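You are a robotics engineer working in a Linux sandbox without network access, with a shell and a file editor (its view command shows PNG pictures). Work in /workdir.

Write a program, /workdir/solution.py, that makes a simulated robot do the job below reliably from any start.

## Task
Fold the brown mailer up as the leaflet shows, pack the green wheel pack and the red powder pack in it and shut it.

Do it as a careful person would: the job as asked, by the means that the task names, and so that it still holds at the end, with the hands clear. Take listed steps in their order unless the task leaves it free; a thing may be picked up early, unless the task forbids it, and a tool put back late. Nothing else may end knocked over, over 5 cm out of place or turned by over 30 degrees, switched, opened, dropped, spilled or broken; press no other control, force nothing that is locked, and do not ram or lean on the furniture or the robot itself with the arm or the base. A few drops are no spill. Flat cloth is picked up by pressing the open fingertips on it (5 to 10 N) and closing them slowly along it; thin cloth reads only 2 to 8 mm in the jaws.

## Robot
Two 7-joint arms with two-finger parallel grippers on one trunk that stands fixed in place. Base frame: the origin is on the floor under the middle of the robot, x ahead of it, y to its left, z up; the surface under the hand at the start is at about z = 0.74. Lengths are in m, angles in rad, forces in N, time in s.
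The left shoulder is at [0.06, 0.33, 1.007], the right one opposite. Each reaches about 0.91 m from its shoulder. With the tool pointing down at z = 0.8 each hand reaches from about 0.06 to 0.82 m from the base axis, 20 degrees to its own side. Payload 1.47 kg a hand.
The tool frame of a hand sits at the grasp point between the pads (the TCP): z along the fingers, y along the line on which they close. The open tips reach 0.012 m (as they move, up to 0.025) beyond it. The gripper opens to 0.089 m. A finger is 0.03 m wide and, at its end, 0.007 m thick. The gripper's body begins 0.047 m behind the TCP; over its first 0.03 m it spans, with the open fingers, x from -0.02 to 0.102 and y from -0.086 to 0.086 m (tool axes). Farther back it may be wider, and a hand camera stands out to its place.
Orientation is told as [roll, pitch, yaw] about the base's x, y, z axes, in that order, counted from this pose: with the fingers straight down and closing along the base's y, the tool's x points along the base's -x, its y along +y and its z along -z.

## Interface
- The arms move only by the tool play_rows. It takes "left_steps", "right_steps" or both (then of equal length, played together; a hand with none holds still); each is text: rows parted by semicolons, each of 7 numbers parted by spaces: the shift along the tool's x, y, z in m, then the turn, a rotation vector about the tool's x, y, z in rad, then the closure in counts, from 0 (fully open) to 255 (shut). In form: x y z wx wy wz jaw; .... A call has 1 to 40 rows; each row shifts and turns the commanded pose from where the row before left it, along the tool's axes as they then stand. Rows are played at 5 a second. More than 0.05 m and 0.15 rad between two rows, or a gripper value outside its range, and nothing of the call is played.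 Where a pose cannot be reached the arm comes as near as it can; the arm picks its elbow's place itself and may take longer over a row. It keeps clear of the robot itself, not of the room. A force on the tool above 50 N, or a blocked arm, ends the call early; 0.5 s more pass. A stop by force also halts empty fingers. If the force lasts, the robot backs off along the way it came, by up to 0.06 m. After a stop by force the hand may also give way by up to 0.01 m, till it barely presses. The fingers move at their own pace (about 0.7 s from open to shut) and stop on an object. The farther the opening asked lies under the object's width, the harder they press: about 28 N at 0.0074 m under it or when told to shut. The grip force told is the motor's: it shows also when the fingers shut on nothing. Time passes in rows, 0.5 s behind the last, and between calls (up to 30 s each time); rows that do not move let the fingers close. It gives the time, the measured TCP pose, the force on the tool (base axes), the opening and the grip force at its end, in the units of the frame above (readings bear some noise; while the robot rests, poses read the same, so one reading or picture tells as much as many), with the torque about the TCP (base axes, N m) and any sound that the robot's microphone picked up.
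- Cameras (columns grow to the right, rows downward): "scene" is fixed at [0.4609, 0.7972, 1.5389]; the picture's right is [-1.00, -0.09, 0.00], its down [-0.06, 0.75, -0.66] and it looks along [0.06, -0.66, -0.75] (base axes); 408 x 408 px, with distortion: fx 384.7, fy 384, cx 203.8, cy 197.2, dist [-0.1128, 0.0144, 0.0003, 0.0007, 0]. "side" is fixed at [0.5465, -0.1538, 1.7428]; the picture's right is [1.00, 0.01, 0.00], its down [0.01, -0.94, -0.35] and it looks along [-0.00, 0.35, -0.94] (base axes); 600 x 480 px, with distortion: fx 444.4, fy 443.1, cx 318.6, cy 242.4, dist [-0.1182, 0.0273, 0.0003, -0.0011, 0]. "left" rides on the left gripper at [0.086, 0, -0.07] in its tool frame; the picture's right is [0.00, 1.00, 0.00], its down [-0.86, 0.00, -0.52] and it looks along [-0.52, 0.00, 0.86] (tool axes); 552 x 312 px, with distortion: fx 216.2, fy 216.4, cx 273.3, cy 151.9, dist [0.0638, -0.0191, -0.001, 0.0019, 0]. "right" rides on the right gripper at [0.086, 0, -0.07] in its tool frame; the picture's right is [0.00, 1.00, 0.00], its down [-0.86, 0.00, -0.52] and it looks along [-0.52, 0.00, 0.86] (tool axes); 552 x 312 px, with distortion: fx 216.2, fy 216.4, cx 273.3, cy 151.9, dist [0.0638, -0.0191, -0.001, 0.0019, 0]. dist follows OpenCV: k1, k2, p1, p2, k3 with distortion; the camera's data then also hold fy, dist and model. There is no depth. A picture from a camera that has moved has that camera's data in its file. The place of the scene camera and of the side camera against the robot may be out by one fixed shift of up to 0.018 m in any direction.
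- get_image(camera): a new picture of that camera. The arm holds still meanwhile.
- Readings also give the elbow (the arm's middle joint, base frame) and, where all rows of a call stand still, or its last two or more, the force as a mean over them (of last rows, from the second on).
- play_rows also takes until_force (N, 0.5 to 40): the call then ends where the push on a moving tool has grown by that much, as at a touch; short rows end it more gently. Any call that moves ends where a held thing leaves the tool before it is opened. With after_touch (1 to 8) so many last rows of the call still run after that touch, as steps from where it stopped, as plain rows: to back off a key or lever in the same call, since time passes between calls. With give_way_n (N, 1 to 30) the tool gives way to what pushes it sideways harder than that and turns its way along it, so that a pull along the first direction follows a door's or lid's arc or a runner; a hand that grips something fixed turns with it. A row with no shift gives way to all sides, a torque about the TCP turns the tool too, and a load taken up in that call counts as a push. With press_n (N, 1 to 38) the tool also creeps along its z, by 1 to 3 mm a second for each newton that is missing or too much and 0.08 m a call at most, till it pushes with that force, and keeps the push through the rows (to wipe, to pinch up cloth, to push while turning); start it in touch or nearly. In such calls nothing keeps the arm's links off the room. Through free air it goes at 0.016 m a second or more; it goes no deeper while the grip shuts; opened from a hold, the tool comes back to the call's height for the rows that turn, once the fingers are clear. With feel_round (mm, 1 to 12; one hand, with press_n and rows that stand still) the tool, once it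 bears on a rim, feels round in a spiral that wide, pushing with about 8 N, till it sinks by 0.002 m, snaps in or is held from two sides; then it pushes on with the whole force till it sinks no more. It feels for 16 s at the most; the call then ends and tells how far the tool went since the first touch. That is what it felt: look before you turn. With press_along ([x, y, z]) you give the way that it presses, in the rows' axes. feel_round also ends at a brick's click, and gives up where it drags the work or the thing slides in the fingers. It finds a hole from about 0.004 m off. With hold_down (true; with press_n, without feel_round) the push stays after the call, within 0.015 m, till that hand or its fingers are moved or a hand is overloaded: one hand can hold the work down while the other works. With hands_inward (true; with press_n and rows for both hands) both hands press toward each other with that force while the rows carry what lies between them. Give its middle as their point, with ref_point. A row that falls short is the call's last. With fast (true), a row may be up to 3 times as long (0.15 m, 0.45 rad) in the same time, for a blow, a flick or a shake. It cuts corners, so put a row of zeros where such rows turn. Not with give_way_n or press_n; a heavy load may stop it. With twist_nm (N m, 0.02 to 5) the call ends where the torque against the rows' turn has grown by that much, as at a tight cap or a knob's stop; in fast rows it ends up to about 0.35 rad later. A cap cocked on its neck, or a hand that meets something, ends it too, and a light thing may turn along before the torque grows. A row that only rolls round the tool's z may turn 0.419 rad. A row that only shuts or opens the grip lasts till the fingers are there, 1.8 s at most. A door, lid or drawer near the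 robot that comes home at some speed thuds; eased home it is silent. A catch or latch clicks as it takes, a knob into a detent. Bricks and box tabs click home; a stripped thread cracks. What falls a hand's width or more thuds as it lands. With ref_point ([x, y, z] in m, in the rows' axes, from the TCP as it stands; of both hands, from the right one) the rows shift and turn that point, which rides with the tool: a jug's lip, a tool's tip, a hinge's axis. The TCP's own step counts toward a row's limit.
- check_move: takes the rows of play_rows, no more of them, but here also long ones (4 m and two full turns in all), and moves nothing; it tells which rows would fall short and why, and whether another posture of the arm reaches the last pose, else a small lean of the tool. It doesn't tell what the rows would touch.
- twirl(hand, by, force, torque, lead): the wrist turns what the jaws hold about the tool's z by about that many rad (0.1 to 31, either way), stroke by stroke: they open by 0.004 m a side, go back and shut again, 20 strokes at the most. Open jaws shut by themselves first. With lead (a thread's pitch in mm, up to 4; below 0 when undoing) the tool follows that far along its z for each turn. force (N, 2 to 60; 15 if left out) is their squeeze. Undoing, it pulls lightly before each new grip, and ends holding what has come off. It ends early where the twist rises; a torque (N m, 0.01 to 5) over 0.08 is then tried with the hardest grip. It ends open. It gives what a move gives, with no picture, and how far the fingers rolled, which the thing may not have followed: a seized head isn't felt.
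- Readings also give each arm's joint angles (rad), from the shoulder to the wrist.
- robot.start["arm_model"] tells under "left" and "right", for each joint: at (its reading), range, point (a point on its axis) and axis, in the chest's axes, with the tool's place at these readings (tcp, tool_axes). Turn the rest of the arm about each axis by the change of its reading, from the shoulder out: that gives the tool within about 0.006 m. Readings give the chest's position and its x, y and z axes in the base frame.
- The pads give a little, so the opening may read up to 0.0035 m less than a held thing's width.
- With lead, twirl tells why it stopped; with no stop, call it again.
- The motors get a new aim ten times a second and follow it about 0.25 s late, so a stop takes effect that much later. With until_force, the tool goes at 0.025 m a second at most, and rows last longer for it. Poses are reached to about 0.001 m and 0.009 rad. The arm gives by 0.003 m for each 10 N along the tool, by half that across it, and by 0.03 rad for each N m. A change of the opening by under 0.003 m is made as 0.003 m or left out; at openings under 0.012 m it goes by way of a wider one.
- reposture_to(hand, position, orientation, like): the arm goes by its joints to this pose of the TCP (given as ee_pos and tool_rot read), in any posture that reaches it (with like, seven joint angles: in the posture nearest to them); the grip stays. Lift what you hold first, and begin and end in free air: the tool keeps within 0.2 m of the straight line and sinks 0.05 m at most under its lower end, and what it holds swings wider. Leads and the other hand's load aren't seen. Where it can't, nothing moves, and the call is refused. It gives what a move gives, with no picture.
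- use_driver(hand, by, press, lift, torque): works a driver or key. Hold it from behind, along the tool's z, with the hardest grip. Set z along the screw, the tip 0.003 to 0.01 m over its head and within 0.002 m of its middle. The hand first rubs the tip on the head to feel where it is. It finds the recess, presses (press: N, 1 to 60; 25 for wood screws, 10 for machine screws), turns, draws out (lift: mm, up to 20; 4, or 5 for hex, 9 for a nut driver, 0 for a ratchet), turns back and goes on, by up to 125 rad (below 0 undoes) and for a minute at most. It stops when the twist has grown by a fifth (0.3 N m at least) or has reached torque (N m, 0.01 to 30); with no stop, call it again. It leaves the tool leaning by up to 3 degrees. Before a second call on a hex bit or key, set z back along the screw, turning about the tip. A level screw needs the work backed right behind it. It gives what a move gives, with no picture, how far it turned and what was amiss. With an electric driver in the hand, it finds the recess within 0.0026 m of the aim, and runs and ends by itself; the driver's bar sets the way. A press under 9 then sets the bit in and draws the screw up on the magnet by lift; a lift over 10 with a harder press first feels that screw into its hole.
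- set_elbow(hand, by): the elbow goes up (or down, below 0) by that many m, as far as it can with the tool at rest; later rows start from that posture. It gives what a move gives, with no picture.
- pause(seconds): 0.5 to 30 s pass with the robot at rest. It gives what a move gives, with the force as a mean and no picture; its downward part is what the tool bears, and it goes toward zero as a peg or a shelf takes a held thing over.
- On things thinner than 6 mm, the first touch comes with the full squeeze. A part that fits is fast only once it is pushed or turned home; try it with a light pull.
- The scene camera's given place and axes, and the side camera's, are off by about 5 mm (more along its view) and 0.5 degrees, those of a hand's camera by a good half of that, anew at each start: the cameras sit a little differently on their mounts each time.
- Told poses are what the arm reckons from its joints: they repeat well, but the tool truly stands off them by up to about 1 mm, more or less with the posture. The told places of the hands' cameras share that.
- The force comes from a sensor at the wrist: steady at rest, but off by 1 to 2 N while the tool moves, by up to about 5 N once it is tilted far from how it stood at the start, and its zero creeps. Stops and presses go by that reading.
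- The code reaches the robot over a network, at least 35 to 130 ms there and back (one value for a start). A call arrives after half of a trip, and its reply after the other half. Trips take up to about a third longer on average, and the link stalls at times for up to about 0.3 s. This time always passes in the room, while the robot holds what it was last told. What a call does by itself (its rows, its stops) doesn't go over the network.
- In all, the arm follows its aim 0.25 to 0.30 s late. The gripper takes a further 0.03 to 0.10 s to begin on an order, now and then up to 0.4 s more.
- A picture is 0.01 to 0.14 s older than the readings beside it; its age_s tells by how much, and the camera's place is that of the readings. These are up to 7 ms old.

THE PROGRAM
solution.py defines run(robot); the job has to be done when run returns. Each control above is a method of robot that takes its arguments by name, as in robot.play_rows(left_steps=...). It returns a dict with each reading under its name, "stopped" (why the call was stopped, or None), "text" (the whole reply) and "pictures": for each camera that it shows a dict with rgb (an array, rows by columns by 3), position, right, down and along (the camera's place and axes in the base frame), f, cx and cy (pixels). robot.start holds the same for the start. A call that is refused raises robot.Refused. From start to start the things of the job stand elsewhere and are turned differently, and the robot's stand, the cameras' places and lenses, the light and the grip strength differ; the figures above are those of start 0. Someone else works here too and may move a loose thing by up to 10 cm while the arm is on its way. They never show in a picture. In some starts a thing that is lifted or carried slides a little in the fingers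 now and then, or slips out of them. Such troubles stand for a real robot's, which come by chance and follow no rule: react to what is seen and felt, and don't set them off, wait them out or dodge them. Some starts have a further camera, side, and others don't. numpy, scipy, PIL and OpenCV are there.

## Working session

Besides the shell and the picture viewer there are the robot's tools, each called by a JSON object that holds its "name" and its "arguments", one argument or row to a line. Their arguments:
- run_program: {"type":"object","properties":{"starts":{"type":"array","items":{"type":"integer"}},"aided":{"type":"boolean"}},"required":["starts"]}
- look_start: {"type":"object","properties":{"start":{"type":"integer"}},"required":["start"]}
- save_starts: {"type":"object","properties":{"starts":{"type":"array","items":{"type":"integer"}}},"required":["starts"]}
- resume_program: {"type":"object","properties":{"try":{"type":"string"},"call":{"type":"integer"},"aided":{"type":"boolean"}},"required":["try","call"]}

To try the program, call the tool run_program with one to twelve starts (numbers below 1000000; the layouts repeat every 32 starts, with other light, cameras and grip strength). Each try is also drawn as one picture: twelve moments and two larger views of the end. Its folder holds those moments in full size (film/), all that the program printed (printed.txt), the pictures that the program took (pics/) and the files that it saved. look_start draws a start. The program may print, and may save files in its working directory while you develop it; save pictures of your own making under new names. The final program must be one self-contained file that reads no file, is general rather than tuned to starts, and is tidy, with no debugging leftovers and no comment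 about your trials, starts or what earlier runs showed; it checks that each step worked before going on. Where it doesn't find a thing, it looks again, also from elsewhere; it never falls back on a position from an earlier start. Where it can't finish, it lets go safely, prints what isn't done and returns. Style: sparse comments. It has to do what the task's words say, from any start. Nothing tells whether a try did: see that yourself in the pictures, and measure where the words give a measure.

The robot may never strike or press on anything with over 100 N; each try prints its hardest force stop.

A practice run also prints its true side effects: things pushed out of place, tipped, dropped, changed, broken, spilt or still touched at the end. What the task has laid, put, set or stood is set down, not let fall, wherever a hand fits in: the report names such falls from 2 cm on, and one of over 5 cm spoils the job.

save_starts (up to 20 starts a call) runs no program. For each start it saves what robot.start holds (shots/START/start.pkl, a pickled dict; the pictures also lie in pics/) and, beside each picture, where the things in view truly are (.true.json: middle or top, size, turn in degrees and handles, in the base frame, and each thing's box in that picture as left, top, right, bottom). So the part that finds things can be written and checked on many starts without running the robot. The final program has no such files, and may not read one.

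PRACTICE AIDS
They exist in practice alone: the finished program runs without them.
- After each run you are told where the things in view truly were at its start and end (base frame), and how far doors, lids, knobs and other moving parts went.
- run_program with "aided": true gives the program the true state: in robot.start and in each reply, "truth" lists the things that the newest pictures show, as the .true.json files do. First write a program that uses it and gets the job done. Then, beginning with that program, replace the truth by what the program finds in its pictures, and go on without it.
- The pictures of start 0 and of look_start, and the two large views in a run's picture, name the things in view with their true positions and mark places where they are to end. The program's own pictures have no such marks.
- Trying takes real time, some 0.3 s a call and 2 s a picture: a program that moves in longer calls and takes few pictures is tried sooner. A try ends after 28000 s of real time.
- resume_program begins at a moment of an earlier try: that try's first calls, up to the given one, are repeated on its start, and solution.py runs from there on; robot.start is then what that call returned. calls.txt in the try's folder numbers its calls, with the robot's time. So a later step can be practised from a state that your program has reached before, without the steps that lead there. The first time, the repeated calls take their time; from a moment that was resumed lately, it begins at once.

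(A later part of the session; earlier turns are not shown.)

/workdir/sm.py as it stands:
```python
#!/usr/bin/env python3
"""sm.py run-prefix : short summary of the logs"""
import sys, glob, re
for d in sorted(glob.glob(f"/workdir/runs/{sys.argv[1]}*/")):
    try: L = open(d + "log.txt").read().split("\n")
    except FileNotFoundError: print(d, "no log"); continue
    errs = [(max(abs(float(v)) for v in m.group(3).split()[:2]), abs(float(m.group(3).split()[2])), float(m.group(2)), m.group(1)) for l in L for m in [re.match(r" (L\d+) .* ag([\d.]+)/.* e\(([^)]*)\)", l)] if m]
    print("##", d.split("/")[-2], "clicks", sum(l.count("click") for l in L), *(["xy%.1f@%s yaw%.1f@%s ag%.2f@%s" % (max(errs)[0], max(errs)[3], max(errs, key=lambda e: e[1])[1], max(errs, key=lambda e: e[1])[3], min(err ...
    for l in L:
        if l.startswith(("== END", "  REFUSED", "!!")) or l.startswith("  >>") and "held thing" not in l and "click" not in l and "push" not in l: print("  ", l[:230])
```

{"name": "run_program", "arguments": {
  "starts": [0,1,2,3,5,6],
  "aided": true
}}

```text
start 0: the program ran to its end; ended at 63 s after 31 calls; force stops 0; side effects: none; picture: runs/061_start0/film.png
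truly, at the start (base frame, m): brown mailer middle [0.514, 0.22, 0.741], turned -53.0 degrees; green wheel pack middle [0.508, 0.493, 0.75], turned 175.0 degrees; brown mailer inside top [0.517, 0.222, 0.743], turned -53.0 degrees; red powder pack middle [0.479, -0.151, 0.749], turned -91.0 degrees; brown mailer left inner wall middle [0.404, 0.367, 0.741], turned to 0.0 degrees (shut 90.0, open 0.0); brown mailer left wall top middle [0.425, 0.34, 0.741], turned to 0.0 degrees (shut 90.0, open 0.0); brown mailer left outer wall middle [0.445, 0.312, 0.741], turned to -0.0 degrees (shut 90.0, open 0.0); brown mailer left back ear middle [0.52, 0.353, 0.741], turned to 0.0 degrees (shut 90.0, open 0.0); brown mailer left lid wing middle [0.593, 0.397, 0.741], turned to 0.0 degrees (shut 90.0, open 0.0); brown mailer left front ear middle [0.384, 0.253, 0.741], turned to -0.0 degrees (shut 90.0, open 0.0); brown mailer back wall middle [0.583, 0.271, 0.741], turned to -0.0 degrees (shut 90.0, open 0.0); brown mailer lid middle [0.65, 0.321, 0.741], turned to -0.0 degrees (shut 90.0, open 0.0); brown mailer front wall middle [0.445, 0.169, 0.741], turned to 0.0 degrees (shut 90.0, open 0.0); brown mailer tuck flap middle [0.714, 0.368, 0.741], turned to -0.0 degrees (shut 90.0, open 0.0); brown mailer right front ear middle [0.508, 0.086, 0.741], turned to -0.0 degrees (shut 90.0, open 0.0); brown mailer right back ear middle [0.643, 0.186, 0.741], turned to 0.0 degrees (shut 90.0, open 0.0)
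truly, at the end (base frame, m): brown mailer middle [0.514, 0.22, 0.741], turned -53.0 degrees; green wheel pack middle [0.508, 0.493, 0.75], turned 175.0 degrees; brown mailer inside top [0.517, 0.222, 0.743], turned -53.0 degrees; red powder pack middle [0.479, -0.151, 0.749], turned -91.0 degrees; brown mailer back wall middle [0.583, 0.271, 0.741], turned to -0.0 degrees (shut 90.0, open 0.0); brown mailer left back ear middle [0.52, 0.353, 0.741], turned to 0.0 degrees (shut 90.0, open 0.0); brown mailer left lid wing middle [0.593, 0.397, 0.741], turned to 0.0 degrees (shut 90.0, open 0.0); brown mailer lid middle [0.65, 0.321, 0.741], turned to -0.0 degrees (shut 90.0, open 0.0); brown mailer left outer wall middle [0.445, 0.312, 0.741], turned to -0.0 degrees (shut 90.0, open 0.0); brown mailer tuck flap middle [0.714, 0.368, 0.741], turned to -0.0 degrees (shut 90.0, open 0.0); brown mailer right inner wall middle [0.624, 0.072, 0.741], turned to 0.0 degrees (shut 90.0, open 0.0); brown mailer right lid wing middle [0.707, 0.244, 0.741], turned to 0.0 degrees (shut 90.0, open 0.0); brown mailer right back ear middle [0.643, 0.186, 0.741], turned to 0.0 degrees (shut 90.0, open 0.0); brown mailer left wall top middle [0.425, 0.34, 0.741], turned to 0.0 degrees (shut 90.0, open 0.0); brown mailer right wall top middle [0.603, 0.099, 0.741], turned to 0.0 degrees (shut 90.0, open 0.0); brown mailer right front ear middle [0.508, 0.086, 0.741], turned to -0.0 degrees (shut 90.0, open 0.0)
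truly, parts that move: brown mailer left inner wall turns from 90 (shut) to 0 (open) degrees: 0 at the start, 0 to 0 on the way, 0 at the end; brown mailer left wall top turns from 90 (shut) to 0 (open) degrees: 0 at the start, 0 to 0 on the way, 0 at the end; brown mailer left outer wall turns from 90 (shut) to 0 (open) degrees: -0 at the start, -0 to -0 on the way, -0 at the end; brown mailer left back ear turns from 90 (shut) to 0 (open) degrees: 0 at the start, 0 to 0 on the way, 0 at the end; brown mailer left lid wing turns from 90 (shut) to 0 (open) degrees: 0 at the start, 0 to 0 on the way, 0 at the end; brown mailer left front ear turns from 90 (shut) to 0 (open) degrees: -0 at the start, -0 to -0 on the way, -0 at the end; brown mailer back wall turns from 90 (shut) to 0 (open) degrees: -0 at the start, -0 to -0 on the way, -0 at the end; brown mailer lid turns from 90 (shut) to 0 (open) degrees: -0 at the start, -0 to -0 on the way, -0 at the end

start 1: the program ran to its end; ended at 186 s after 108 calls; force stops 0; side effects: none; picture: runs/061_start1/film.png
truly, at the start (base frame, m): brown mailer middle [0.631, 0.02, 0.741], turned 40.0 degrees; green wheel pack middle [0.588, 0.316, 0.75], turned 48.0 degrees; brown mailer inside top [0.628, 0.023, 0.743], turned 40.0 degrees; red powder pack middle [0.618, -0.249, 0.749], turned -30.0 degrees; brown mailer right lid wing middle [0.594, 0.211, 0.741], turned to 0.0 degrees (shut 90.0, open 0.0); brown mailer lid middle [0.521, 0.15, 0.741], turned to -0.0 degrees (shut 90.0, open 0.0); brown mailer tuck flap middle [0.469, 0.211, 0.741], turned to -0.0 degrees (shut 90.0, open 0.0); brown mailer right back ear middle [0.655, 0.152, 0.741], turned to 0.0 degrees (shut 90.0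, open 0.0); brown mailer back wall middle [0.575, 0.086, 0.741], turned to -0.0 degrees (shut 90.0, open 0.0); brown mailer left inner wall middle [0.49, -0.099, 0.741], turned to 0.0 degrees (shut 90.0, open 0.0); brown mailer left wall top middle [0.516, -0.076, 0.741], turned to 0.0 degrees (shut 90.0, open 0.0); brown mailer left lid wing middle [0.448, 0.088, 0.741], turned to 0.0 degrees (shut 90.0, open 0.0); brown mailer left outer wall middle [0.543, -0.054, 0.741], turned to -0.0 degrees (shut 90.0, open 0.0); brown mailer right outer wall middle [0.718, 0.095, 0.741], turned to -0.0 degrees (shut 90.0, open 0.0); brown mailer right wall top middle [0.745, 0.117, 0.741], turned to 0.0 degrees (shut 90.0, open 0.0); brown mailer left front ear middle [0.606, -0.111, 0.741], turned to -0.0 degrees (shut 90.0, open 0.0)
truly, at the end (base frame, m): brown mailer middle [0.48, 0.0, 0.742], turned -90.0 degrees; green wheel pack middle [0.591, 0.381, 0.75], turned 48.0 degrees; brown mailer inside top [0.484, 0.0, 0.743], turned -90.0 degrees; red powder pack middle [0.653, -0.301, 0.749], turned -30.0 degrees; brown mailer right front ear middle [0.396, -0.104, 0.742], turned to 0.0 degrees (shut 90.0, open 0.0); brown mailer left back ear middle [0.564, 0.104, 0.742], turned to -0.0 degrees (shut 90.0, open 0.0); brown mailer left wall top middle [0.48, 0.15, 0.742], turned to 0.3 degrees (shut 90.0, open 0.0); brown mailer right wall top middle [0.48, -0.15, 0.742], turned to 0.0 degrees (shut 90.0, open 0.0); brown mailer left outer wall middle [0.48, 0.115, 0.742], turned to -0.0 degrees (shut 90.0, open 0.0); brown mailer right outer wall middle [0.48, -0.115, 0.742], turned to 0.0 degrees (shut 90.0, open 0.0); brown mailer left inner wall middle [0.48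, 0.184, 0.742], turned to -0.1 degrees (shut 90.0, open 0.0); brown mailer right inner wall middle [0.48, -0.184, 0.742], turned to -0.0 degrees (shut 90.0, open 0.0); brown mailer left lid wing middle [0.65, 0.095, 0.742], turned to 0.0 degrees (shut 90.0, open 0.0); brown mailer front wall middle [0.395, 0.0, 0.741], turned to -0.0 degrees (shut 90.0, open 0.0); brown mailer back wall middle [0.566, 0.0, 0.741], turned to -0.0 degrees (shut 90.0, open 0.0); brown mailer left front ear middle [0.396, 0.104, 0.742], turned to 0.0 degrees (shut 90.0, open 0.0)
truly, parts that move: brown mailer right lid wing turns from 90 (shut) to 0 (open) degrees: 0 at the start, 0 to 0 on the way, 0 at the end; brown mailer lid turns from 90 (shut) to 0 (open) degrees: -0 at the start, -0.1 to -0 on the way, -0 at the end; brown mailer tuck flap turns from 90 (shut) to 0 (open) degrees: -0 at the start, -0 to 0.2 on the way, 0.2 at the end; brown mailer right back ear turns from 90 (shut) to 0 (open) degrees: 0 at the start, 0 to 0 on the way, 0 at the end; brown mailer back wall turns from 90 (shut) to 0 (open) degrees: -0 at the start, -0.1 to 0.1 on the way, -0 at the end; brown mailer left inner wall turns from 90 (shut) to 0 (open) degrees: 0 at the start, -0.1 to 0 on the way, -0.1 at the end; brown mailer left wall top turns from 90 (shut) to 0 (open) degrees: 0 at the start, -0.1 to 0.3 on the way, 0.3 at the end; brown mailer left lid wing turns from 90 (shut) to 0 (open) degrees: 0 at the start, 0 to 0 on the way, 0 at the end

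start 2: the program ran to its end; ended at 472 s after 204 calls; force stops 0; side effects: ml box left front ear is still touched; ml box left back ear is still touched; picture: runs/061_start2/film.png
truly, at the start (base frame, m): brown mailer middle [0.525, 0.081, 0.741], turned 49.0 degrees; green wheel pack middle [0.592, 0.399, 0.75], turned -137.0 degrees; brown mailer inside top [0.522, 0.084, 0.743], turned 49.0 degrees; red powder pack middle [0.566, -0.211, 0.749], turned -56.0 degrees; brown mailer left inner wall middle [0.404, -0.058, 0.741], turned to 0.0 degrees (shut 90.0, open 0.0); brown mailer left wall top middle [0.426, -0.032, 0.741], turned to 0.0 degrees (shut 90.0, open 0.0); brown mailer left front ear middle [0.52, -0.053, 0.741], turned to -0.0 degrees (shut 90.0, open 0.0); brown mailer left outer wall middle [0.449, -0.006, 0.741], turned to -0.0 degrees (shut 90.0, open 0.0); brown mailer left back ear middle [0.393, 0.058, 0.741], turned to 0.0 degrees (shut 90.0, open 0.0); brown mailer front wall middle [0.589, 0.025, 0.741], turned to 0.0 degrees (shut 90.0, open 0.0); brown mailer lid middle [0.397, 0.193, 0.741], turned to -0.0 degrees (shut 90.0, open 0.0); brown mailer right lid wing middle [0.46, 0.264, 0.741], turned to 0.0 degrees (shut 90.0, open 0.0); brown mailer back wall middle [0.461, 0.137, 0.741], turned to -0.0 degrees (shut 90.0, open 0.0); brown mailer tuck flap middle [0.337, 0.245, 0.741], turned to -0.0 degrees (shut 90.0, open 0.0); brown mailer right back ear middle [0.53, 0.214, 0.741], turned to 0.0 degrees (shut 90.0, open 0.0); brown mailer left lid wing middle [0.335, 0.121, 0.741], turned to 0.0 degrees (shut 90.0, open 0.0)
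truly, at the end (base frame, m): brown mailer middle [0.491, -0.003, 0.742], turned -86.0 degrees; green wheel pack middle [0.592, 0.399, 0.75], turned -137.0 degrees; brown mailer inside top [0.495, -0.003, 0.743], turned -86.0 degrees; red powder pack middle [0.592, -0.302, 0.749], turned -56.0 degrees; brown mailer left front ear middle [0.456, 0.074, 0.771], turned to 89.9 degrees (shut 90.0, open 0.0); brown mailer left back ear middle [0.516, 0.079, 0.772], turned to 89.9 degrees (shut 90.0, open 0.0); brown mailer left outer wall middle [0.483, 0.111, 0.742], turned to 0.5 degrees (shut 90.0, open 0.0); brown mailer left wall top middle [0.48, 0.146, 0.742], turned to -0.4 degrees (shut 90.0, open 0.0); brown mailer front wall middle [0.439, -0.007, 0.773], turned to 91.9 degrees (shut 90.0, open 0.0); brown mailer back wall middle [0.546, 0.001, 0.773], turned to 88.9 degrees (shut 90.0, open 0.0); brown mailer left lid wing middle [0.54, 0.096, 0.857], turned to 0.1 degrees (shut 90.0, open 0.0); brown mailer left inner wall middle [0.477, 0.18, 0.742], turned to 0.3 degrees (shut 90.0, open 0.0); brown mailer right lid wing middle [0.554, -0.094, 0.857], turned to 1.2 degrees (shut 90.0, open 0.0); brown mailer lid middle [0.547, 0.001, 0.857], turned to 0.7 degrees (shut 90.0, open 0.0); brown mailer right inner wall middle [0.499, -0.101, 0.812], turned to 63.3 degrees (shut 90.0, open 0.0); brown mailer tuck flap middle [0.548, 0.001, 0.937], turned to 0.2 degrees (shut 90.0, open 0.0)
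truly, parts that move: brown mailer left inner wall turns from 90 (shut) to 0 (open) degrees: 0 at the start, 0 to 0.5 on the way, 0.3 at the end; brown mailer left wall top turns from 90 (shut) to 0 (open) degrees: 0 at the start, -2.1 to 0 on the way, -0.4 at the end; brown mailer left front ear turns from 90 (shut) to 0 (open) degrees: -0 at the start, -5.1 to 142.8 on the way, 89.9 at the end; brown mailer left outer wall turns from 90 (shut) to 0 (open) degrees: -0 at the start, -0.1 to 0.6 on the way, 0.5 at the end; brown mailer left back ear turns from 90 (shut) to 0 (open) degrees: 0 at the start, -1.8 to 138.9 on the way, 89.9 at the end; brown mailer front wall turns from 90 (shut) to 0 (open) degrees: 0 at the start, -0.1 to 137.4 on the way, 91.9 at the end; brown mailer lid turns from 90 (shut) to 0 (open) degrees: -0 at the start, -0.1 to 9.5 on the way, 0.7 at the end; brown mailer right lid wing turns from 90 (shut) to 0 (open) degrees: 0 at the start, -0.8 to 2.4 on the way, 1.2 at the end

start 3: the program ran to its end; ended at 813 s after 350 calls; force stops 0; side effects: none; picture: runs/061_start3/film.png
truly, at the start (base frame, m): brown mailer middle [0.572, 0.066, 0.741], turned -130.0 degrees; green wheel pack middle [0.57, 0.439, 0.75], turned -115.0 degrees; brown mailer inside top [0.575, 0.063, 0.743], turned -130.0 degrees; red powder pack middle [0.584, -0.229, 0.749], turned -38.0 degrees; brown mailer right inner wall middle [0.453, -0.075, 0.741], turned to 0.0 degrees (shut 90.0, open 0.0); brown mailer right wall top middle [0.475, -0.049, 0.741], turned to 0.0 degrees (shut 90.0, open 0.0); brown mailer right outer wall middle [0.498, -0.022, 0.741], turned to -0.0 degrees (shut 90.0, open 0.0); brown mailer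 right back ear middle [0.569, -0.068, 0.741], turned to 0.0 degrees (shut 90.0, open 0.0); brown mailer right front ear middle [0.441, 0.041, 0.741], turned to -0.0 degrees (shut 90.0, open 0.0); brown mailer right lid wing middle [0.64, -0.117, 0.741], turned to 0.0 degrees (shut 90.0, open 0.0); brown mailer back wall middle [0.637, 0.01, 0.741], turned to -0.0 degrees (shut 90.0, open 0.0); brown mailer front wall middle [0.507, 0.121, 0.741], turned to 0.0 degrees (shut 90.0, open 0.0); brown mailer left front ear middle [0.575, 0.199, 0.741], turned to -0.0 degrees (shut 90.0, open 0.0); brown mailer lid middle [0.701, -0.044, 0.741], turned to -0.0 degrees (shut 90.0, open 0.0); brown mailer left outer wall middle [0.647, 0.153, 0.741], turned to -0.0 degrees (shut 90.0, open 0.0); brown mailer tuck flap middle [0.762, -0.096, 0.741], turned to -0.0 degrees (shut 90.0, open 0.0)
truly, at the end (base frame, m): brown mailer middle [0.573, 0.0, 0.741], turned -91.0 degrees; green wheel pack middle [0.577, 0.033, 0.753], turned -178.0 degrees; brown mailer inside top [0.577, 0.0, 0.743], turned -91.0 degrees; red powder pack middle [0.574, -0.036, 0.752], turned 176.0 degrees; brown mailer right wall top middle [0.572, -0.08, 0.805], turned to 85.3 degrees (shut 90.0, open 0.0); brown mailer left wall top middle [0.575, 0.08, 0.805], turned to 85.6 degrees (shut 90.0, open 0.0); brown mailer right lid wing middle [0.574, -0.072, 0.78], turned to 91.8 degrees (shut 90.0, open 0.0); brown mailer right outer wall middle [0.572, -0.084, 0.773], turned to 89.6 degrees (shut 90.0, open 0.0); brown mailer right front ear middle [0.542, -0.08, 0.772], turned to 89.5 degrees (shut 90.0, open 0.0); brown mailer right inner wall middle [0.572, -0.077, 0.774], turned to 94.1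 degrees (shut 90.0, open 0.0); brown mailer right back ear middle [0.602, -0.081, 0.771], turned to 89.5 degrees (shut 90.0, open 0.0); brown mailer left lid wing middle [0.576, 0.071, 0.78], turned to 93.0 degrees (shut 90.0, open 0.0); brown mailer left outer wall middle [0.575, 0.083, 0.773], turned to 89.6 degrees (shut 90.0, open 0.0); brown mailer left inner wall middle [0.575, 0.076, 0.774], turned to 93.7 degrees (shut 90.0, open 0.0); brown mailer left front ear middle [0.545, 0.08, 0.772], turned to 89.5 degrees (shut 90.0, open 0.0); brown mailer lid middle [0.574, 0.0, 0.803], turned to 91.5 degrees (shut 90.0, open 0.0)
truly, parts that move: brown mailer right inner wall turns from 90 (shut) to 0 (open) degrees: 0 at the start, 0 to 109.2 on the way, 94.1 at the end; brown mailer right wall top turns from 90 (shut) to 0 (open) degrees: 0 at the start, 0 to 85.3 on the way, 85.3 at the end; brown mailer right outer wall turns from 90 (shut) to 0 (open) degrees: -0 at the start, -0 to 90.4 on the way, 89.6 at the end; brown mailer right back ear turns from 90 (shut) to 0 (open) degrees: 0 at the start, -1.5 to 141.4 on the way, 89.5 at the end; brown mailer right front ear turns from 90 (shut) to 0 (open) degrees: -0 at the start, -4.2 to 145.1 on the way, 89.5 at the end; brown mailer right lid wing turns from 90 (shut) to 0 (open) degrees: 0 at the start, -0.5 to 154.9 on the way, 91.8 at the end; brown mailer back wall turns from 90 (shut) to 0 (open) degrees: -0 at the start, -0 to 90.8 on the way, 90.4 at the end; brown mailer front wall turns from 90 (shut) to 0 (open) degrees: 0 at the start, -0.1 to 136.8 on the way, 90 at the end

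start 5: the program ran to its end; ended at 841 s after 349 calls; force stops 0; side effects: none; picture: runs/061_start5/film.png
truly, at the start (base frame, m): brown mailer middle [0.629, 0.005, 0.741], turned 137.0 degrees; green wheel pack middle [0.632, 0.312, 0.75], turned 158.0 degrees; brown mailer inside top [0.626, 0.002, 0.743], turned 137.0 degrees; red powder pack middle [0.62, -0.305, 0.749], turned -106.0 degrees; brown mailer tuck flap middle [0.458, -0.177, 0.741], turned to -0.0 degrees (shut 90.0, open 0.0); brown mailer lid middle [0.513, -0.118, 0.741], turned to -0.0 degrees (shut 90.0, open 0.0); brown mailer left lid wing middle [0.582, -0.184, 0.741], turned to 0.0 degrees (shut 90.0, open 0.0); brown mailer right inner wall middle [0.495, 0.131, 0.741], turned to 0.0 degrees (shut 90.0, open 0.0); brown mailer right wall top middle [0.52, 0.108, 0.741], turned to 0.0 degrees (shut 90.0, open 0.0); brown mailer right lid wing middle [0.444, -0.053, 0.741], turned to 0.0 degrees (shut 90.0, open 0.0); brown mailer right front ear middle [0.611, 0.137, 0.741], turned to -0.0 degrees (shut 90.0, open 0.0); brown mailer right outer wall middle [0.545, 0.084, 0.741], turned to -0.0 degrees (shut 90.0, open 0.0); brown mailer back wall middle [0.57, -0.057, 0.741], turned to -0.0 degrees (shut 90.0, open 0.0); brown mailer left back ear middle [0.647, -0.127, 0.741], turned to 0.0 degrees (shut 90.0, open 0.0); brown mailer right back ear middle [0.496, 0.015, 0.741], turned to 0.0 degrees (shut 90.0, open 0.0); brown mailer left outer wall middle [0.713, -0.074, 0.741], turned to -0.0 degrees (shut 90.0, open 0.0)
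truly, at the end (base frame, m): brown mailer middle [0.572, 0.002, 0.741], turned -91.0 degrees; green wheel pack middle [0.574, 0.036, 0.753], turned -176.0 degrees; brown mailer inside top [0.576, 0.002, 0.743], turned -91.0 degrees; red powder pack middle [0.571, -0.032, 0.752], turned -4.0 degrees; brown mailer right wall top middle [0.571, -0.079, 0.805], turned to 84.3 degrees (shut 90.0, open 0.0); brown mailer left wall top middle [0.573, 0.082, 0.805], turned to 81.6 degrees (shut 90.0, open 0.0); brown mailer right lid wing middle [0.572, -0.069, 0.78], turned to 92.7 degrees (shut 90.0, open 0.0); brown mailer right outer wall middle [0.571, -0.082, 0.773], turned to 89.6 degrees (shut 90.0, open 0.0); brown mailer right front ear middle [0.541, -0.078, 0.772], turned to 89.5 degrees (shut 90.0, open 0.0); brown mailer right inner wall middle [0.571, -0.075, 0.774], turned to 95.0 degrees (shut 90.0, open 0.0); brown mailer right back ear middle [0.601, -0.079, 0.771], turned to 89.5 degrees (shut 90.0, open 0.0); brown mailer left lid wing middle [0.574, 0.073, 0.78], turned to 90.4 degrees (shut 90.0, open 0.0); brown mailer left outer wall middle [0.573, 0.085, 0.773], turned to 89.6 degrees (shut 90.0, open 0.0); brown mailer left inner wall middle [0.573, 0.078, 0.775], turned to 97.7 degrees (shut 90.0, open 0.0); brown mailer left front ear middle [0.542, 0.082, 0.772], turned to 89.5 degrees (shut 90.0, open 0.0); brown mailer lid middle [0.573, 0.002, 0.803], turned to 90.6 degrees (shut 90.0, open 0.0)
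truly, parts that move: brown mailer tuck flap turns from 90 (shut) to 0 (open) degrees: -0 at the start, -0 to 122.2 on the way, 88.9 at the end; brown mailer lid turns from 90 (shut) to 0 (open) degrees: -0 at the start, -3.7 to 90.7 on the way, 90.6 at the end; brown mailer left lid wing turns from 90 (shut) to 0 (open) degrees: 0 at the start, 0 to 151.9 on the way, 90.4 at the end; brown mailer right inner wall turns from 90 (shut) to 0 (open) degrees: 0 at the start, 0 to 109.5 on the way, 95 at the end; brown mailer right wall top turns from 90 (shut) to 0 (open) degrees: 0 at the start, 0 to 84.4 on the way, 84.3 at the end; brown mailer right lid wing turns from 90 (shut) to 0 (open) degrees: 0 at the start, -0.7 to 156.5 on the way, 92.7 at the end; brown mailer right front ear turns from 90 (shut) to 0 (open) degrees: -0 at the start, -4.5 to 143.5 on the way, 89.5 at the end; brown mailer right outer wall turns from 90 (shut) to 0 (open) degrees: -0 at the start, -0.1 to 90.4 on the way, 89.6 at the end

start 6: the program ran to its end; ended at 786 s after 324 calls; force stops 0; side effects: none; picture: runs/061_start6/film.png
truly, at the start (base frame, m): brown mailer middle [0.505, -0.071, 0.741], turned -129.0 degrees; green wheel pack middle [0.544, 0.305, 0.75], turned 30.0 degrees; brown mailer inside top [0.508, -0.074, 0.743], turned -129.0 degrees; red powder pack middle [0.5, -0.364, 0.749], turned -144.0 degrees; brown mailer right wall top middle [0.41, -0.188, 0.741], turned to 0.0 degrees (shut 90.0, open 0.0); brown mailer right outer wall middle [0.432, -0.161, 0.741], turned to -0.0 degrees (shut 90.0, open 0.0); brown mailer right inner wall middle [0.388, -0.214, 0.741], turned to 0.0 degrees (shut 90.0, open 0.0); brown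 mailer right back ear middle [0.504, -0.205, 0.741], turned to 0.0 degrees (shut 90.0, open 0.0); brown mailer right front ear middle [0.374, -0.099, 0.741], turned to -0.0 degrees (shut 90.0, open 0.0); brown mailer back wall middle [0.571, -0.126, 0.741], turned to -0.0 degrees (shut 90.0, open 0.0); brown mailer right lid wing middle [0.576, -0.252, 0.741], turned to 0.0 degrees (shut 90.0, open 0.0); brown mailer front wall middle [0.439, -0.018, 0.741], turned to 0.0 degrees (shut 90.0, open 0.0); brown mailer lid middle [0.636, -0.178, 0.741], turned to -0.0 degrees (shut 90.0, open 0.0); brown mailer left front ear middle [0.505, 0.062, 0.741], turned to -0.0 degrees (shut 90.0, open 0.0); brown mailer left back ear middle [0.635, -0.044, 0.741], turned to 0.0 degrees (shut 90.0, open 0.0); brown mailer left outer wall middle [0.577, 0.018, 0.741], turned to -0.0 degrees (shut 90.0, open 0.0)
truly, at the end (base frame, m): brown mailer middle [0.572, 0.002, 0.741], turned -90.0 degrees; green wheel pack middle [0.576, 0.035, 0.753], turned 3.0 degrees; brown mailer inside top [0.576, 0.002, 0.743], turned -90.0 degrees; red powder pack middle [0.574, -0.035, 0.752], turned 177.0 degrees; brown mailer right wall top middle [0.572, -0.078, 0.805], turned to 82.9 degrees (shut 90.0, open 0.0); brown mailer left wall top middle [0.572, 0.083, 0.805], turned to 80.4 degrees (shut 90.0, open 0.0); brown mailer right lid wing middle [0.573, -0.069, 0.78], turned to 92.4 degrees (shut 90.0, open 0.0); brown mailer right outer wall middle [0.572, -0.081, 0.773], turned to 89.6 degrees (shut 90.0, open 0.0); brown mailer right inner wall middle [0.572, -0.074, 0.774], turned to 96.4 degrees (shut 90.0, open 0.0); brown mailer right front ear middle [0.542, -0.078, 0.772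], turned to 89.5 degrees (shut 90.0, open 0.0); brown mailer right back ear middle [0.602, -0.078, 0.771], turned to 89.5 degrees (shut 90.0, open 0.0); brown mailer left lid wing middle [0.574, 0.073, 0.78], turned to 93.0 degrees (shut 90.0, open 0.0); brown mailer left outer wall middle [0.572, 0.086, 0.773], turned to 89.6 degrees (shut 90.0, open 0.0); brown mailer left inner wall middle [0.572, 0.079, 0.775], turned to 98.8 degrees (shut 90.0, open 0.0); brown mailer left front ear middle [0.542, 0.083, 0.772], turned to 89.5 degrees (shut 90.0, open 0.0); brown mailer lid middle [0.573, 0.002, 0.803], turned to 91.1 degrees (shut 90.0, open 0.0)
truly, parts that move: brown mailer right wall top turns from 90 (shut) to 0 (open) degrees: 0 at the start, 0 to 82.9 on the way, 82.9 at the end; brown mailer right outer wall turns from 90 (shut) to 0 (open) degrees: -0 at the start, -0 to 90.4 on the way, 89.6 at the end; brown mailer right inner wall turns from 90 (shut) to 0 (open) degrees: 0 at the start, 0 to 110 on the way, 96.4 at the end; brown mailer right back ear turns from 90 (shut) to 0 (open) degrees: 0 at the start, -1.5 to 141.2 on the way, 89.5 at the end; brown mailer right front ear turns from 90 (shut) to 0 (open) degrees: -0 at the start, -5.8 to 143.4 on the way, 89.5 at the end; brown mailer back wall turns from 90 (shut) to 0 (open) degrees: -0 at the start, -0 to 90.8 on the way, 90.4 at the end; brown mailer right lid wing turns from 90 (shut) to 0 (open) degrees: 0 at the start, -0.8 to 155.4 on the way, 92.4 at the end; brown mailer front wall turns from 90 (shut) to 0 (open) degrees: 0 at the start, -0.2 to 137.7 on the way, 90 at the end
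```

```bash
cd /workdir; ./sm.py 061
```

```text
## 061_start0 clicks 0
   == END c31 t62 FAIL 1 clear the packs away: the red powder pack is not seen | e(-0.2 -1.9 0.3)  g[-221.9  161.5   10. ] y-132 r[ 275.5 -248.6    9. ] y-38
## 061_start1 clicks 0 xy1.6@L5 yaw0.5@L1 ag0.59@L9
   == END c108 t186 FAIL 2 place the blank: the blank does not come to its place | e(-0.0 -0.0 0.0)  g[-381.  111.   10.] y138 r[301. 173.   9.] y60
## 061_start2 clicks 0 xy2.9@L25 yaw0.9@L25 ag0.61@L25
   == END c204 t471 FAIL 8 roll the right side: the right outer stands at 49 degrees | e(-2.6 2.6 -1.0) F92 B89 lfe90 lbe90 ri63 g[-393.   121.3   10. ] y-50 r[306.8  80.7   9. ] y31
## 061_start3 clicks 4 xy2.7@L35 yaw1.1@L23 ag0.80@L36
   == END c350 t813 done | e(0.6 -0.4 -0.5) B90 L92 lfe90 lw93 lo90 lt86 li94 rfe90 rbe90 rw92 ro90 rt85 ri94 g[-34.    3.1  13. ] y-86 r[35.  2. 12.] y-92
## 061_start5 clicks 4 xy2.2@L17 yaw0.8@L37 ag0.65@L7
   == END c349 t841 done | e(0.1 -1.3 0.5) B91 L91 lfe90 lw90 lo90 lt82 li98 rfe90 rbe90 rw93 ro90 rt84 ri95 g[-34.4   3.1  13. ] y-86 r[33.6  0.5 12. ] y86
## 061_start6 clicks 4 xy1.6@L27 yaw0.9@L31 ag0.78@L32
   == END c324 t785 done | e(0.7 0.0 -0.1) B90 L91 lfe90 lw93 lo90 lt80 li99 rfe90 rbe90 rw92 ro90 rt83 ri96 g[-33.4   3.9  13. ] y93 r[36.6  2.  12. ] y-93
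```

```bash
cd /workdir; ls; wc -l src/*.py; cat b.sh; cat sm.py | head -50
```

```text
b.sh
camlib.py
cl.py
coll.py
exp
geo.py
kin.py
last.sh
leaf.py
lg.sh
lib0.py
mk.sh
model.py
mont.py
pics
poses.pkl
rect.py
runs
shots
sm.py
solution.py
src
start0
steps.py
steps_050.py
summ.py
t1.py
t10.py
t2.py
t3.py
t4.py
t5.py
t6.py
t7.py
t8.py
t9.py
tab.py
v
vc.py
vd.py
ve.py
vt.py
x.sh
   90 src/a_base.py
  159 src/b_arms.py
   70 src/c_model.py
  221 src/d_vision.py
  135 src/dbg.py
  193 src/e_paths.py
  569 src/f_job.py
 1437 total
#!/bin/bash
# b.sh "args of debug_run"
cd /workdir; cat src/[a-g]_*.py src/dbg.py > solution.py; printf "\n\ndef run(robot):\n    debug_run(robot, $1)\n" >> solution.py; python3 -c "import solution"
#!/usr/bin/env python3
"""sm.py run-prefix : short summary of the logs"""
import sys, glob, re
for d in sorted(glob.glob(f"/workdir/runs/{sys.argv[1]}*/")):
    try: L = open(d + "log.txt").read().split("\n")
    except FileNotFoundError: print(d, "no log"); continue
    errs = [(max(abs(float(v)) for v in m.group(3).split()[:2]), abs(float(m.group(3).split()[2])), float(m.group(2)), m.group(1)) for l in L for m in [re.match(r" (L\d+) .* ag([\d.]+)/.* e\(([^)]*)\)", l)] if m]
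    print("##", d.split("/")[-2], "clicks", sum(l.count("click") for l in L), *(["xy%.1f@%s yaw%.1f@%s ag%.2f@%s" % (max(errs)[0], max(errs)[3], max(errs, key=lambda e: e[1])[1], max(errs, key=lambda e: e[1])[3], min(errs, key=lambda e: e[2])[2], min(errs, key=lambda e: e[2])[3])] if errs else []))
    for l in L:
        if l.startswith(("== END", "  REFUSED", "!!")) or l.startswith("  >>") and "held thing" not in l and "click" not in l and "push" not in l: print("  ", l[:230])
```

```bash
cd /workdir; cat src/a_base.py src/b_arms.py
```

```text
"""Folds a roll-end tuck-top mailer from its flat blank, packs two packs in it and shuts it.

Lengths are in mm and angles in degrees. The mailer's own frame lies under the middle of
its floor, with x toward the right side wall, y toward the lid and z up.
"""
from collections import defaultdict, namedtuple

import cv2
import numpy as np
from numpy.lib.stride_tricks import sliding_window_view
from scipy.spatial.transform import Rotation

HANDS = ("left", "right")
SIDE = {"left": -1, "right": 1}
OTHER = {"left": "right", "right": "left"}
TABLE = 740.0
OPEN = 88.8
X, Y, UP = np.eye(3)

Pose = namedtuple("Pose", "p R gap")
ramp = np.interp


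class Trouble(Exception):
    """A step did not work."""


def sn(a):
    return np.sin(np.radians(a))


def cs(a):
    return np.cos(np.radians(a))


def wrap(a):
    return (a + 180) % 360 - 180


def norm(v):
    return float(np.linalg.norm(v))


def vec(*values):
    return np.array(values, float)


def rot(axis, a):
    return cv2.Rodrigues(np.asarray(axis, float) * np.radians(a))[0]


def rotvec(R):
    return Rotation.from_matrix(R).as_rotvec()


def facing(direction):
    """Tool axes with the fingers down and the camera toward a level direction."""
    x = np.asarray(direction, float) / norm(direction)
    return np.column_stack([x, np.cross(-UP, x), -UP])


def shifted(pose, by):
    return pose._replace(p=pose.p + by)


def reach(gap):
    """How far the fingertips stand beyond the TCP at this opening."""
    return np.sqrt(55 ** 2 - (gap / 2 - 9.3) ** 2) - 30


class Place:
    """A frame that lies on the table."""

    def __init__(self, x, y, yaw):
        self.o, self.yaw, self.R = vec(x, y, TABLE), yaw, rot(UP, yaw)

    def p(self, *point):
        return self.o + self.R @ vec(*point)

    def v(self, *direction):
        return self.R @ vec(*direction)

    def local(self, point):
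        return (point - self.o) @ self.R

    def toward(self, goal, share):
        """The place that far along the way to goal, turning about the middle of the blank."""
        yaw = self.yaw + share * wrap(goal.yaw - self.yaw)
        o = self.p(0, 60, 0) * (1 - share) + goal.p(0, 60, 0) * share - rot(UP, yaw) @ (0, 60, 0)
        return Place(o[0], o[1], yaw)


# ---------------------------------------------------------------- the arms

HOME_AXES = np.diag([-1., 1., -1.])


class Chain:
    """An arm's kinematics, to choose the posture in which it takes a pose."""

    def __init__(self, start, hand):
        model, chest = start["arm_model"][hand], np.array(start["chest position"])
        self.zero, self.limits = np.array(model["at"]), np.array(model["range"])
        self.points, self.tcp = (np.array(model["point"]) + chest) * 1000, (np.array(model["tcp"]) + chest) * 1000
        self.axes = [np.array(axis) / norm(axis) for axis in model["axis"]]
        self.tool = Rotation.from_matrix(np.array(model["tool_axes"]).T).as_matrix()

    def forward(self, joints):
        R, t, points, axes = np.eye(3), np.zeros(3), [], []
        for axis, point, change in zip(self.axes, self.points, joints - self.zero):
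            points.append(R @ point + t)
            axes.append(R @ axis)
            turn = rot(axis, np.degrees(change))
            R, t = R @ turn, t + R @ (point - turn @ point)
        return R @ self.tcp + t, R @ self.tool, np.array(points), np.array(axes)

    def inverse(self, pose, joints):
        for _ in range(40):
            p, R, points, axes = self.forward(joints)
            error = np.r_[pose.p - p, 300 * cv2.Rodrigues(pose.R @ R.T)[0].ravel()]
            if norm(error) < 0.1:
                break
            J = np.vstack([np.cross(axes, p - points).T, 300 * axes.T])
            step = J.T @ np.linalg.solve(J @ J.T + 100 * np.eye(6), error)
            joints = np.clip(joints + step * min(1, 0.25 / abs(step).max()), *self.limits.T)
        return joints, norm(error)

    def posture(self, pose, wrists=(-2, 0, 2)):
        """Joint angles with the elbow up, and what is then left of the way to the pose."""
        out = pose.p - self.points[0]
        results = []
        for wrist in wrists:
            joints = vec(np.arctan2(out[1], out[0]) * np.sign(self.axes[0][2]), 0.2, 0, 1.7, 0, 1.2, wrist)
            for _ in range(6):
                joints, error = self.inverse(pose, joints * (1, 1, 0.3, 1, 1, 1, 1))
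            results.append((joints, error))
        return min(results, key=lambda r: r[1] + abs(r[0]) @ (0, 0, 1, 0, 0.3, 0, 0.1))


class Arms:
    """Moves by poses in the base frame."""

    def __init__(self, robot):
        self.robot, self.reply = robot, robot.start
        self.chains = {hand: Chain(robot.start, hand) for hand in HANDS}
        self.aim = {hand: self.pose(hand) for hand in HANDS}

    def pose(self, hand):
        R = Rotation.from_euler("xyz", self.reply[hand + "_tool_rot"]).as_matrix() @ HOME_AXES
        return Pose(np.array(self.reply[hand + "_ee_pos"]) * 1000, R, self.reply[hand + "_grip_width"] * 1000)

    def force(self, hand):
        return np.array(self.reply[hand + "_force"], float)

    def elbow(self, hand):
        return np.array(self.reply[hand + "_elbow"]) * 1000

    def wrist(self, hand):
        return self.reply[hand + "_joint angles"][6]

    def rows(self, hand, poses):
        before, rows = self.aim[hand], []
        for pose in poses:
            numbers = *(pose.p - before.p) @ before.R / 1000, *rotvec(before.R.T @ pose.R)
            closure = int(np.clip(round(255 * (1 - pose.gap / OPEN)), 0, 255))
            rows.append(" ".join(f"{v:.6f}" for v in numbers) + f" {closure}")
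            before = pose
        return "; ".join(rows)

    def divided(self, hand, poses, step):
        before, way = self.aim[hand], []
        for pose in poses:
            turn = np.degrees(rotvec(before.R.T @ pose.R))
            n = max(1, int(np.ceil(max(norm(pose.p - before.p) / step, norm(turn) / 8.02) - 1e-6)))
            way += [Pose(before.p + (pose.p - before.p) * i / n, before.R @ rot(turn, i / n), pose.gap)
                    for i in range(1, n + 1)]
            before = pose
        return way

    def play(self, ways, step=40, **options):
        """Moves the hands through their poses. Tells whether they were stopped on the way."""
        ways = {hand: self.divided(hand, poses, step) for hand, poses in ways.items()}
        length = max(map(len, ways.values()))
        ways = {hand: way + way[-1:] * (length - len(way)) for hand, way in ways.items()}
        for i in range(0, length, 40):
            self.reply = self.robot.play_rows(
                **{hand + "_steps": self.rows(hand, way[i:i + 40]) for hand, way in ways.items()}, **options)
            stopped, short = self.reply["stopped"], "short by" in self.reply["text"]
            for hand, way in ways.items():
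                aim, now = way[i:i + 40][-1], self.pose(hand)
                if stopped or short or "press_n" in options:
                    aim = now._replace(gap=aim.gap)
                elif norm(self.force(hand)) < 1.5:
                    aim = Pose(aim.p + 0.4 * (now.p - aim.p), aim.R @ rot(np.degrees(rotvec(aim.R.T @ now.R)), 0.3),
                               aim.gap)
                self.aim[hand] = aim
            if stopped and "held thing" in stopped:
                done = max(min(range(i, min(length, i + 40)), key=lambda k: norm(way[k].p - self.aim[hand].p))
                           for hand, way in ways.items())
                return self.play({hand: way[done:] for hand, way in ways.items()}, step, **options)
            if short:
                raise Trouble("a pose was out of reach")
            if stopped and "until_force" not in options:
                raise Trouble(f"the arm was stopped ({stopped})")
            if stopped:
                return True
        return False

    def move(self, hand, *poses, **options):
        return self.play({hand: poses}, **options)

    def shift(self, hand, by, **options):
        return self.move(hand, shifted(self.aim[hand], by), **options)

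    def grip(self, hand, gap):
        self.move(hand, *[self.aim[hand]._replace(gap=gap)] * 3)

    def swing(self, hand, pose, wrists=(-2, 0, 2)):
        """Goes to a pose in free air by the joints, so that the wrist may unwind."""
        joints, _ = self.chains[hand].posture(pose, wrists)
        angles = Rotation.from_matrix(pose.R @ HOME_AXES.T).as_euler("xyz")
        self.reply = self.robot.reposture_to(hand=hand, position=(pose.p / 1000).tolist(),
                                             orientation=angles.tolist(), like=joints.tolist())
        if self.reply["stopped"]:
            self.aim[hand] = self.pose(hand)._replace(gap=self.aim[hand].gap)
            raise Trouble(f"the arm was stopped ({self.reply['stopped']})")
        self.aim[hand] = pose._replace(gap=self.aim[hand].gap)

    def touch(self, hand, depth, force=2.5):
        return self.shift(hand, -depth * UP, until_force=force, step=2)

    def pushing(self, hand, force, direction):
        return dict(press_n=force, press_along=(direction @ self.aim[hand].R).tolist())

    def hold_down(self, hand, force):
        """Presses straight down and keeps the push, with no load to the side."""
        unloaded = self.force(hand)
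        if not self.touch(hand, 20):
            raise Trouble("nothing was felt under the hand")
        sideways = np.zeros(3)
        for rows in (7, 4, 4, 4):
            self.move(hand, *[shifted(self.aim[hand], sideways / 4)] * rows, hold_down=True,
                      **self.pushing(hand, force, -UP))
            sideways = (self.force(hand) - unloaded) * (1, 1, 0)
            if norm(sideways) < 1.5:
                break

    def wait(self, seconds):
        self.reply = self.robot.pause(seconds=seconds)
```

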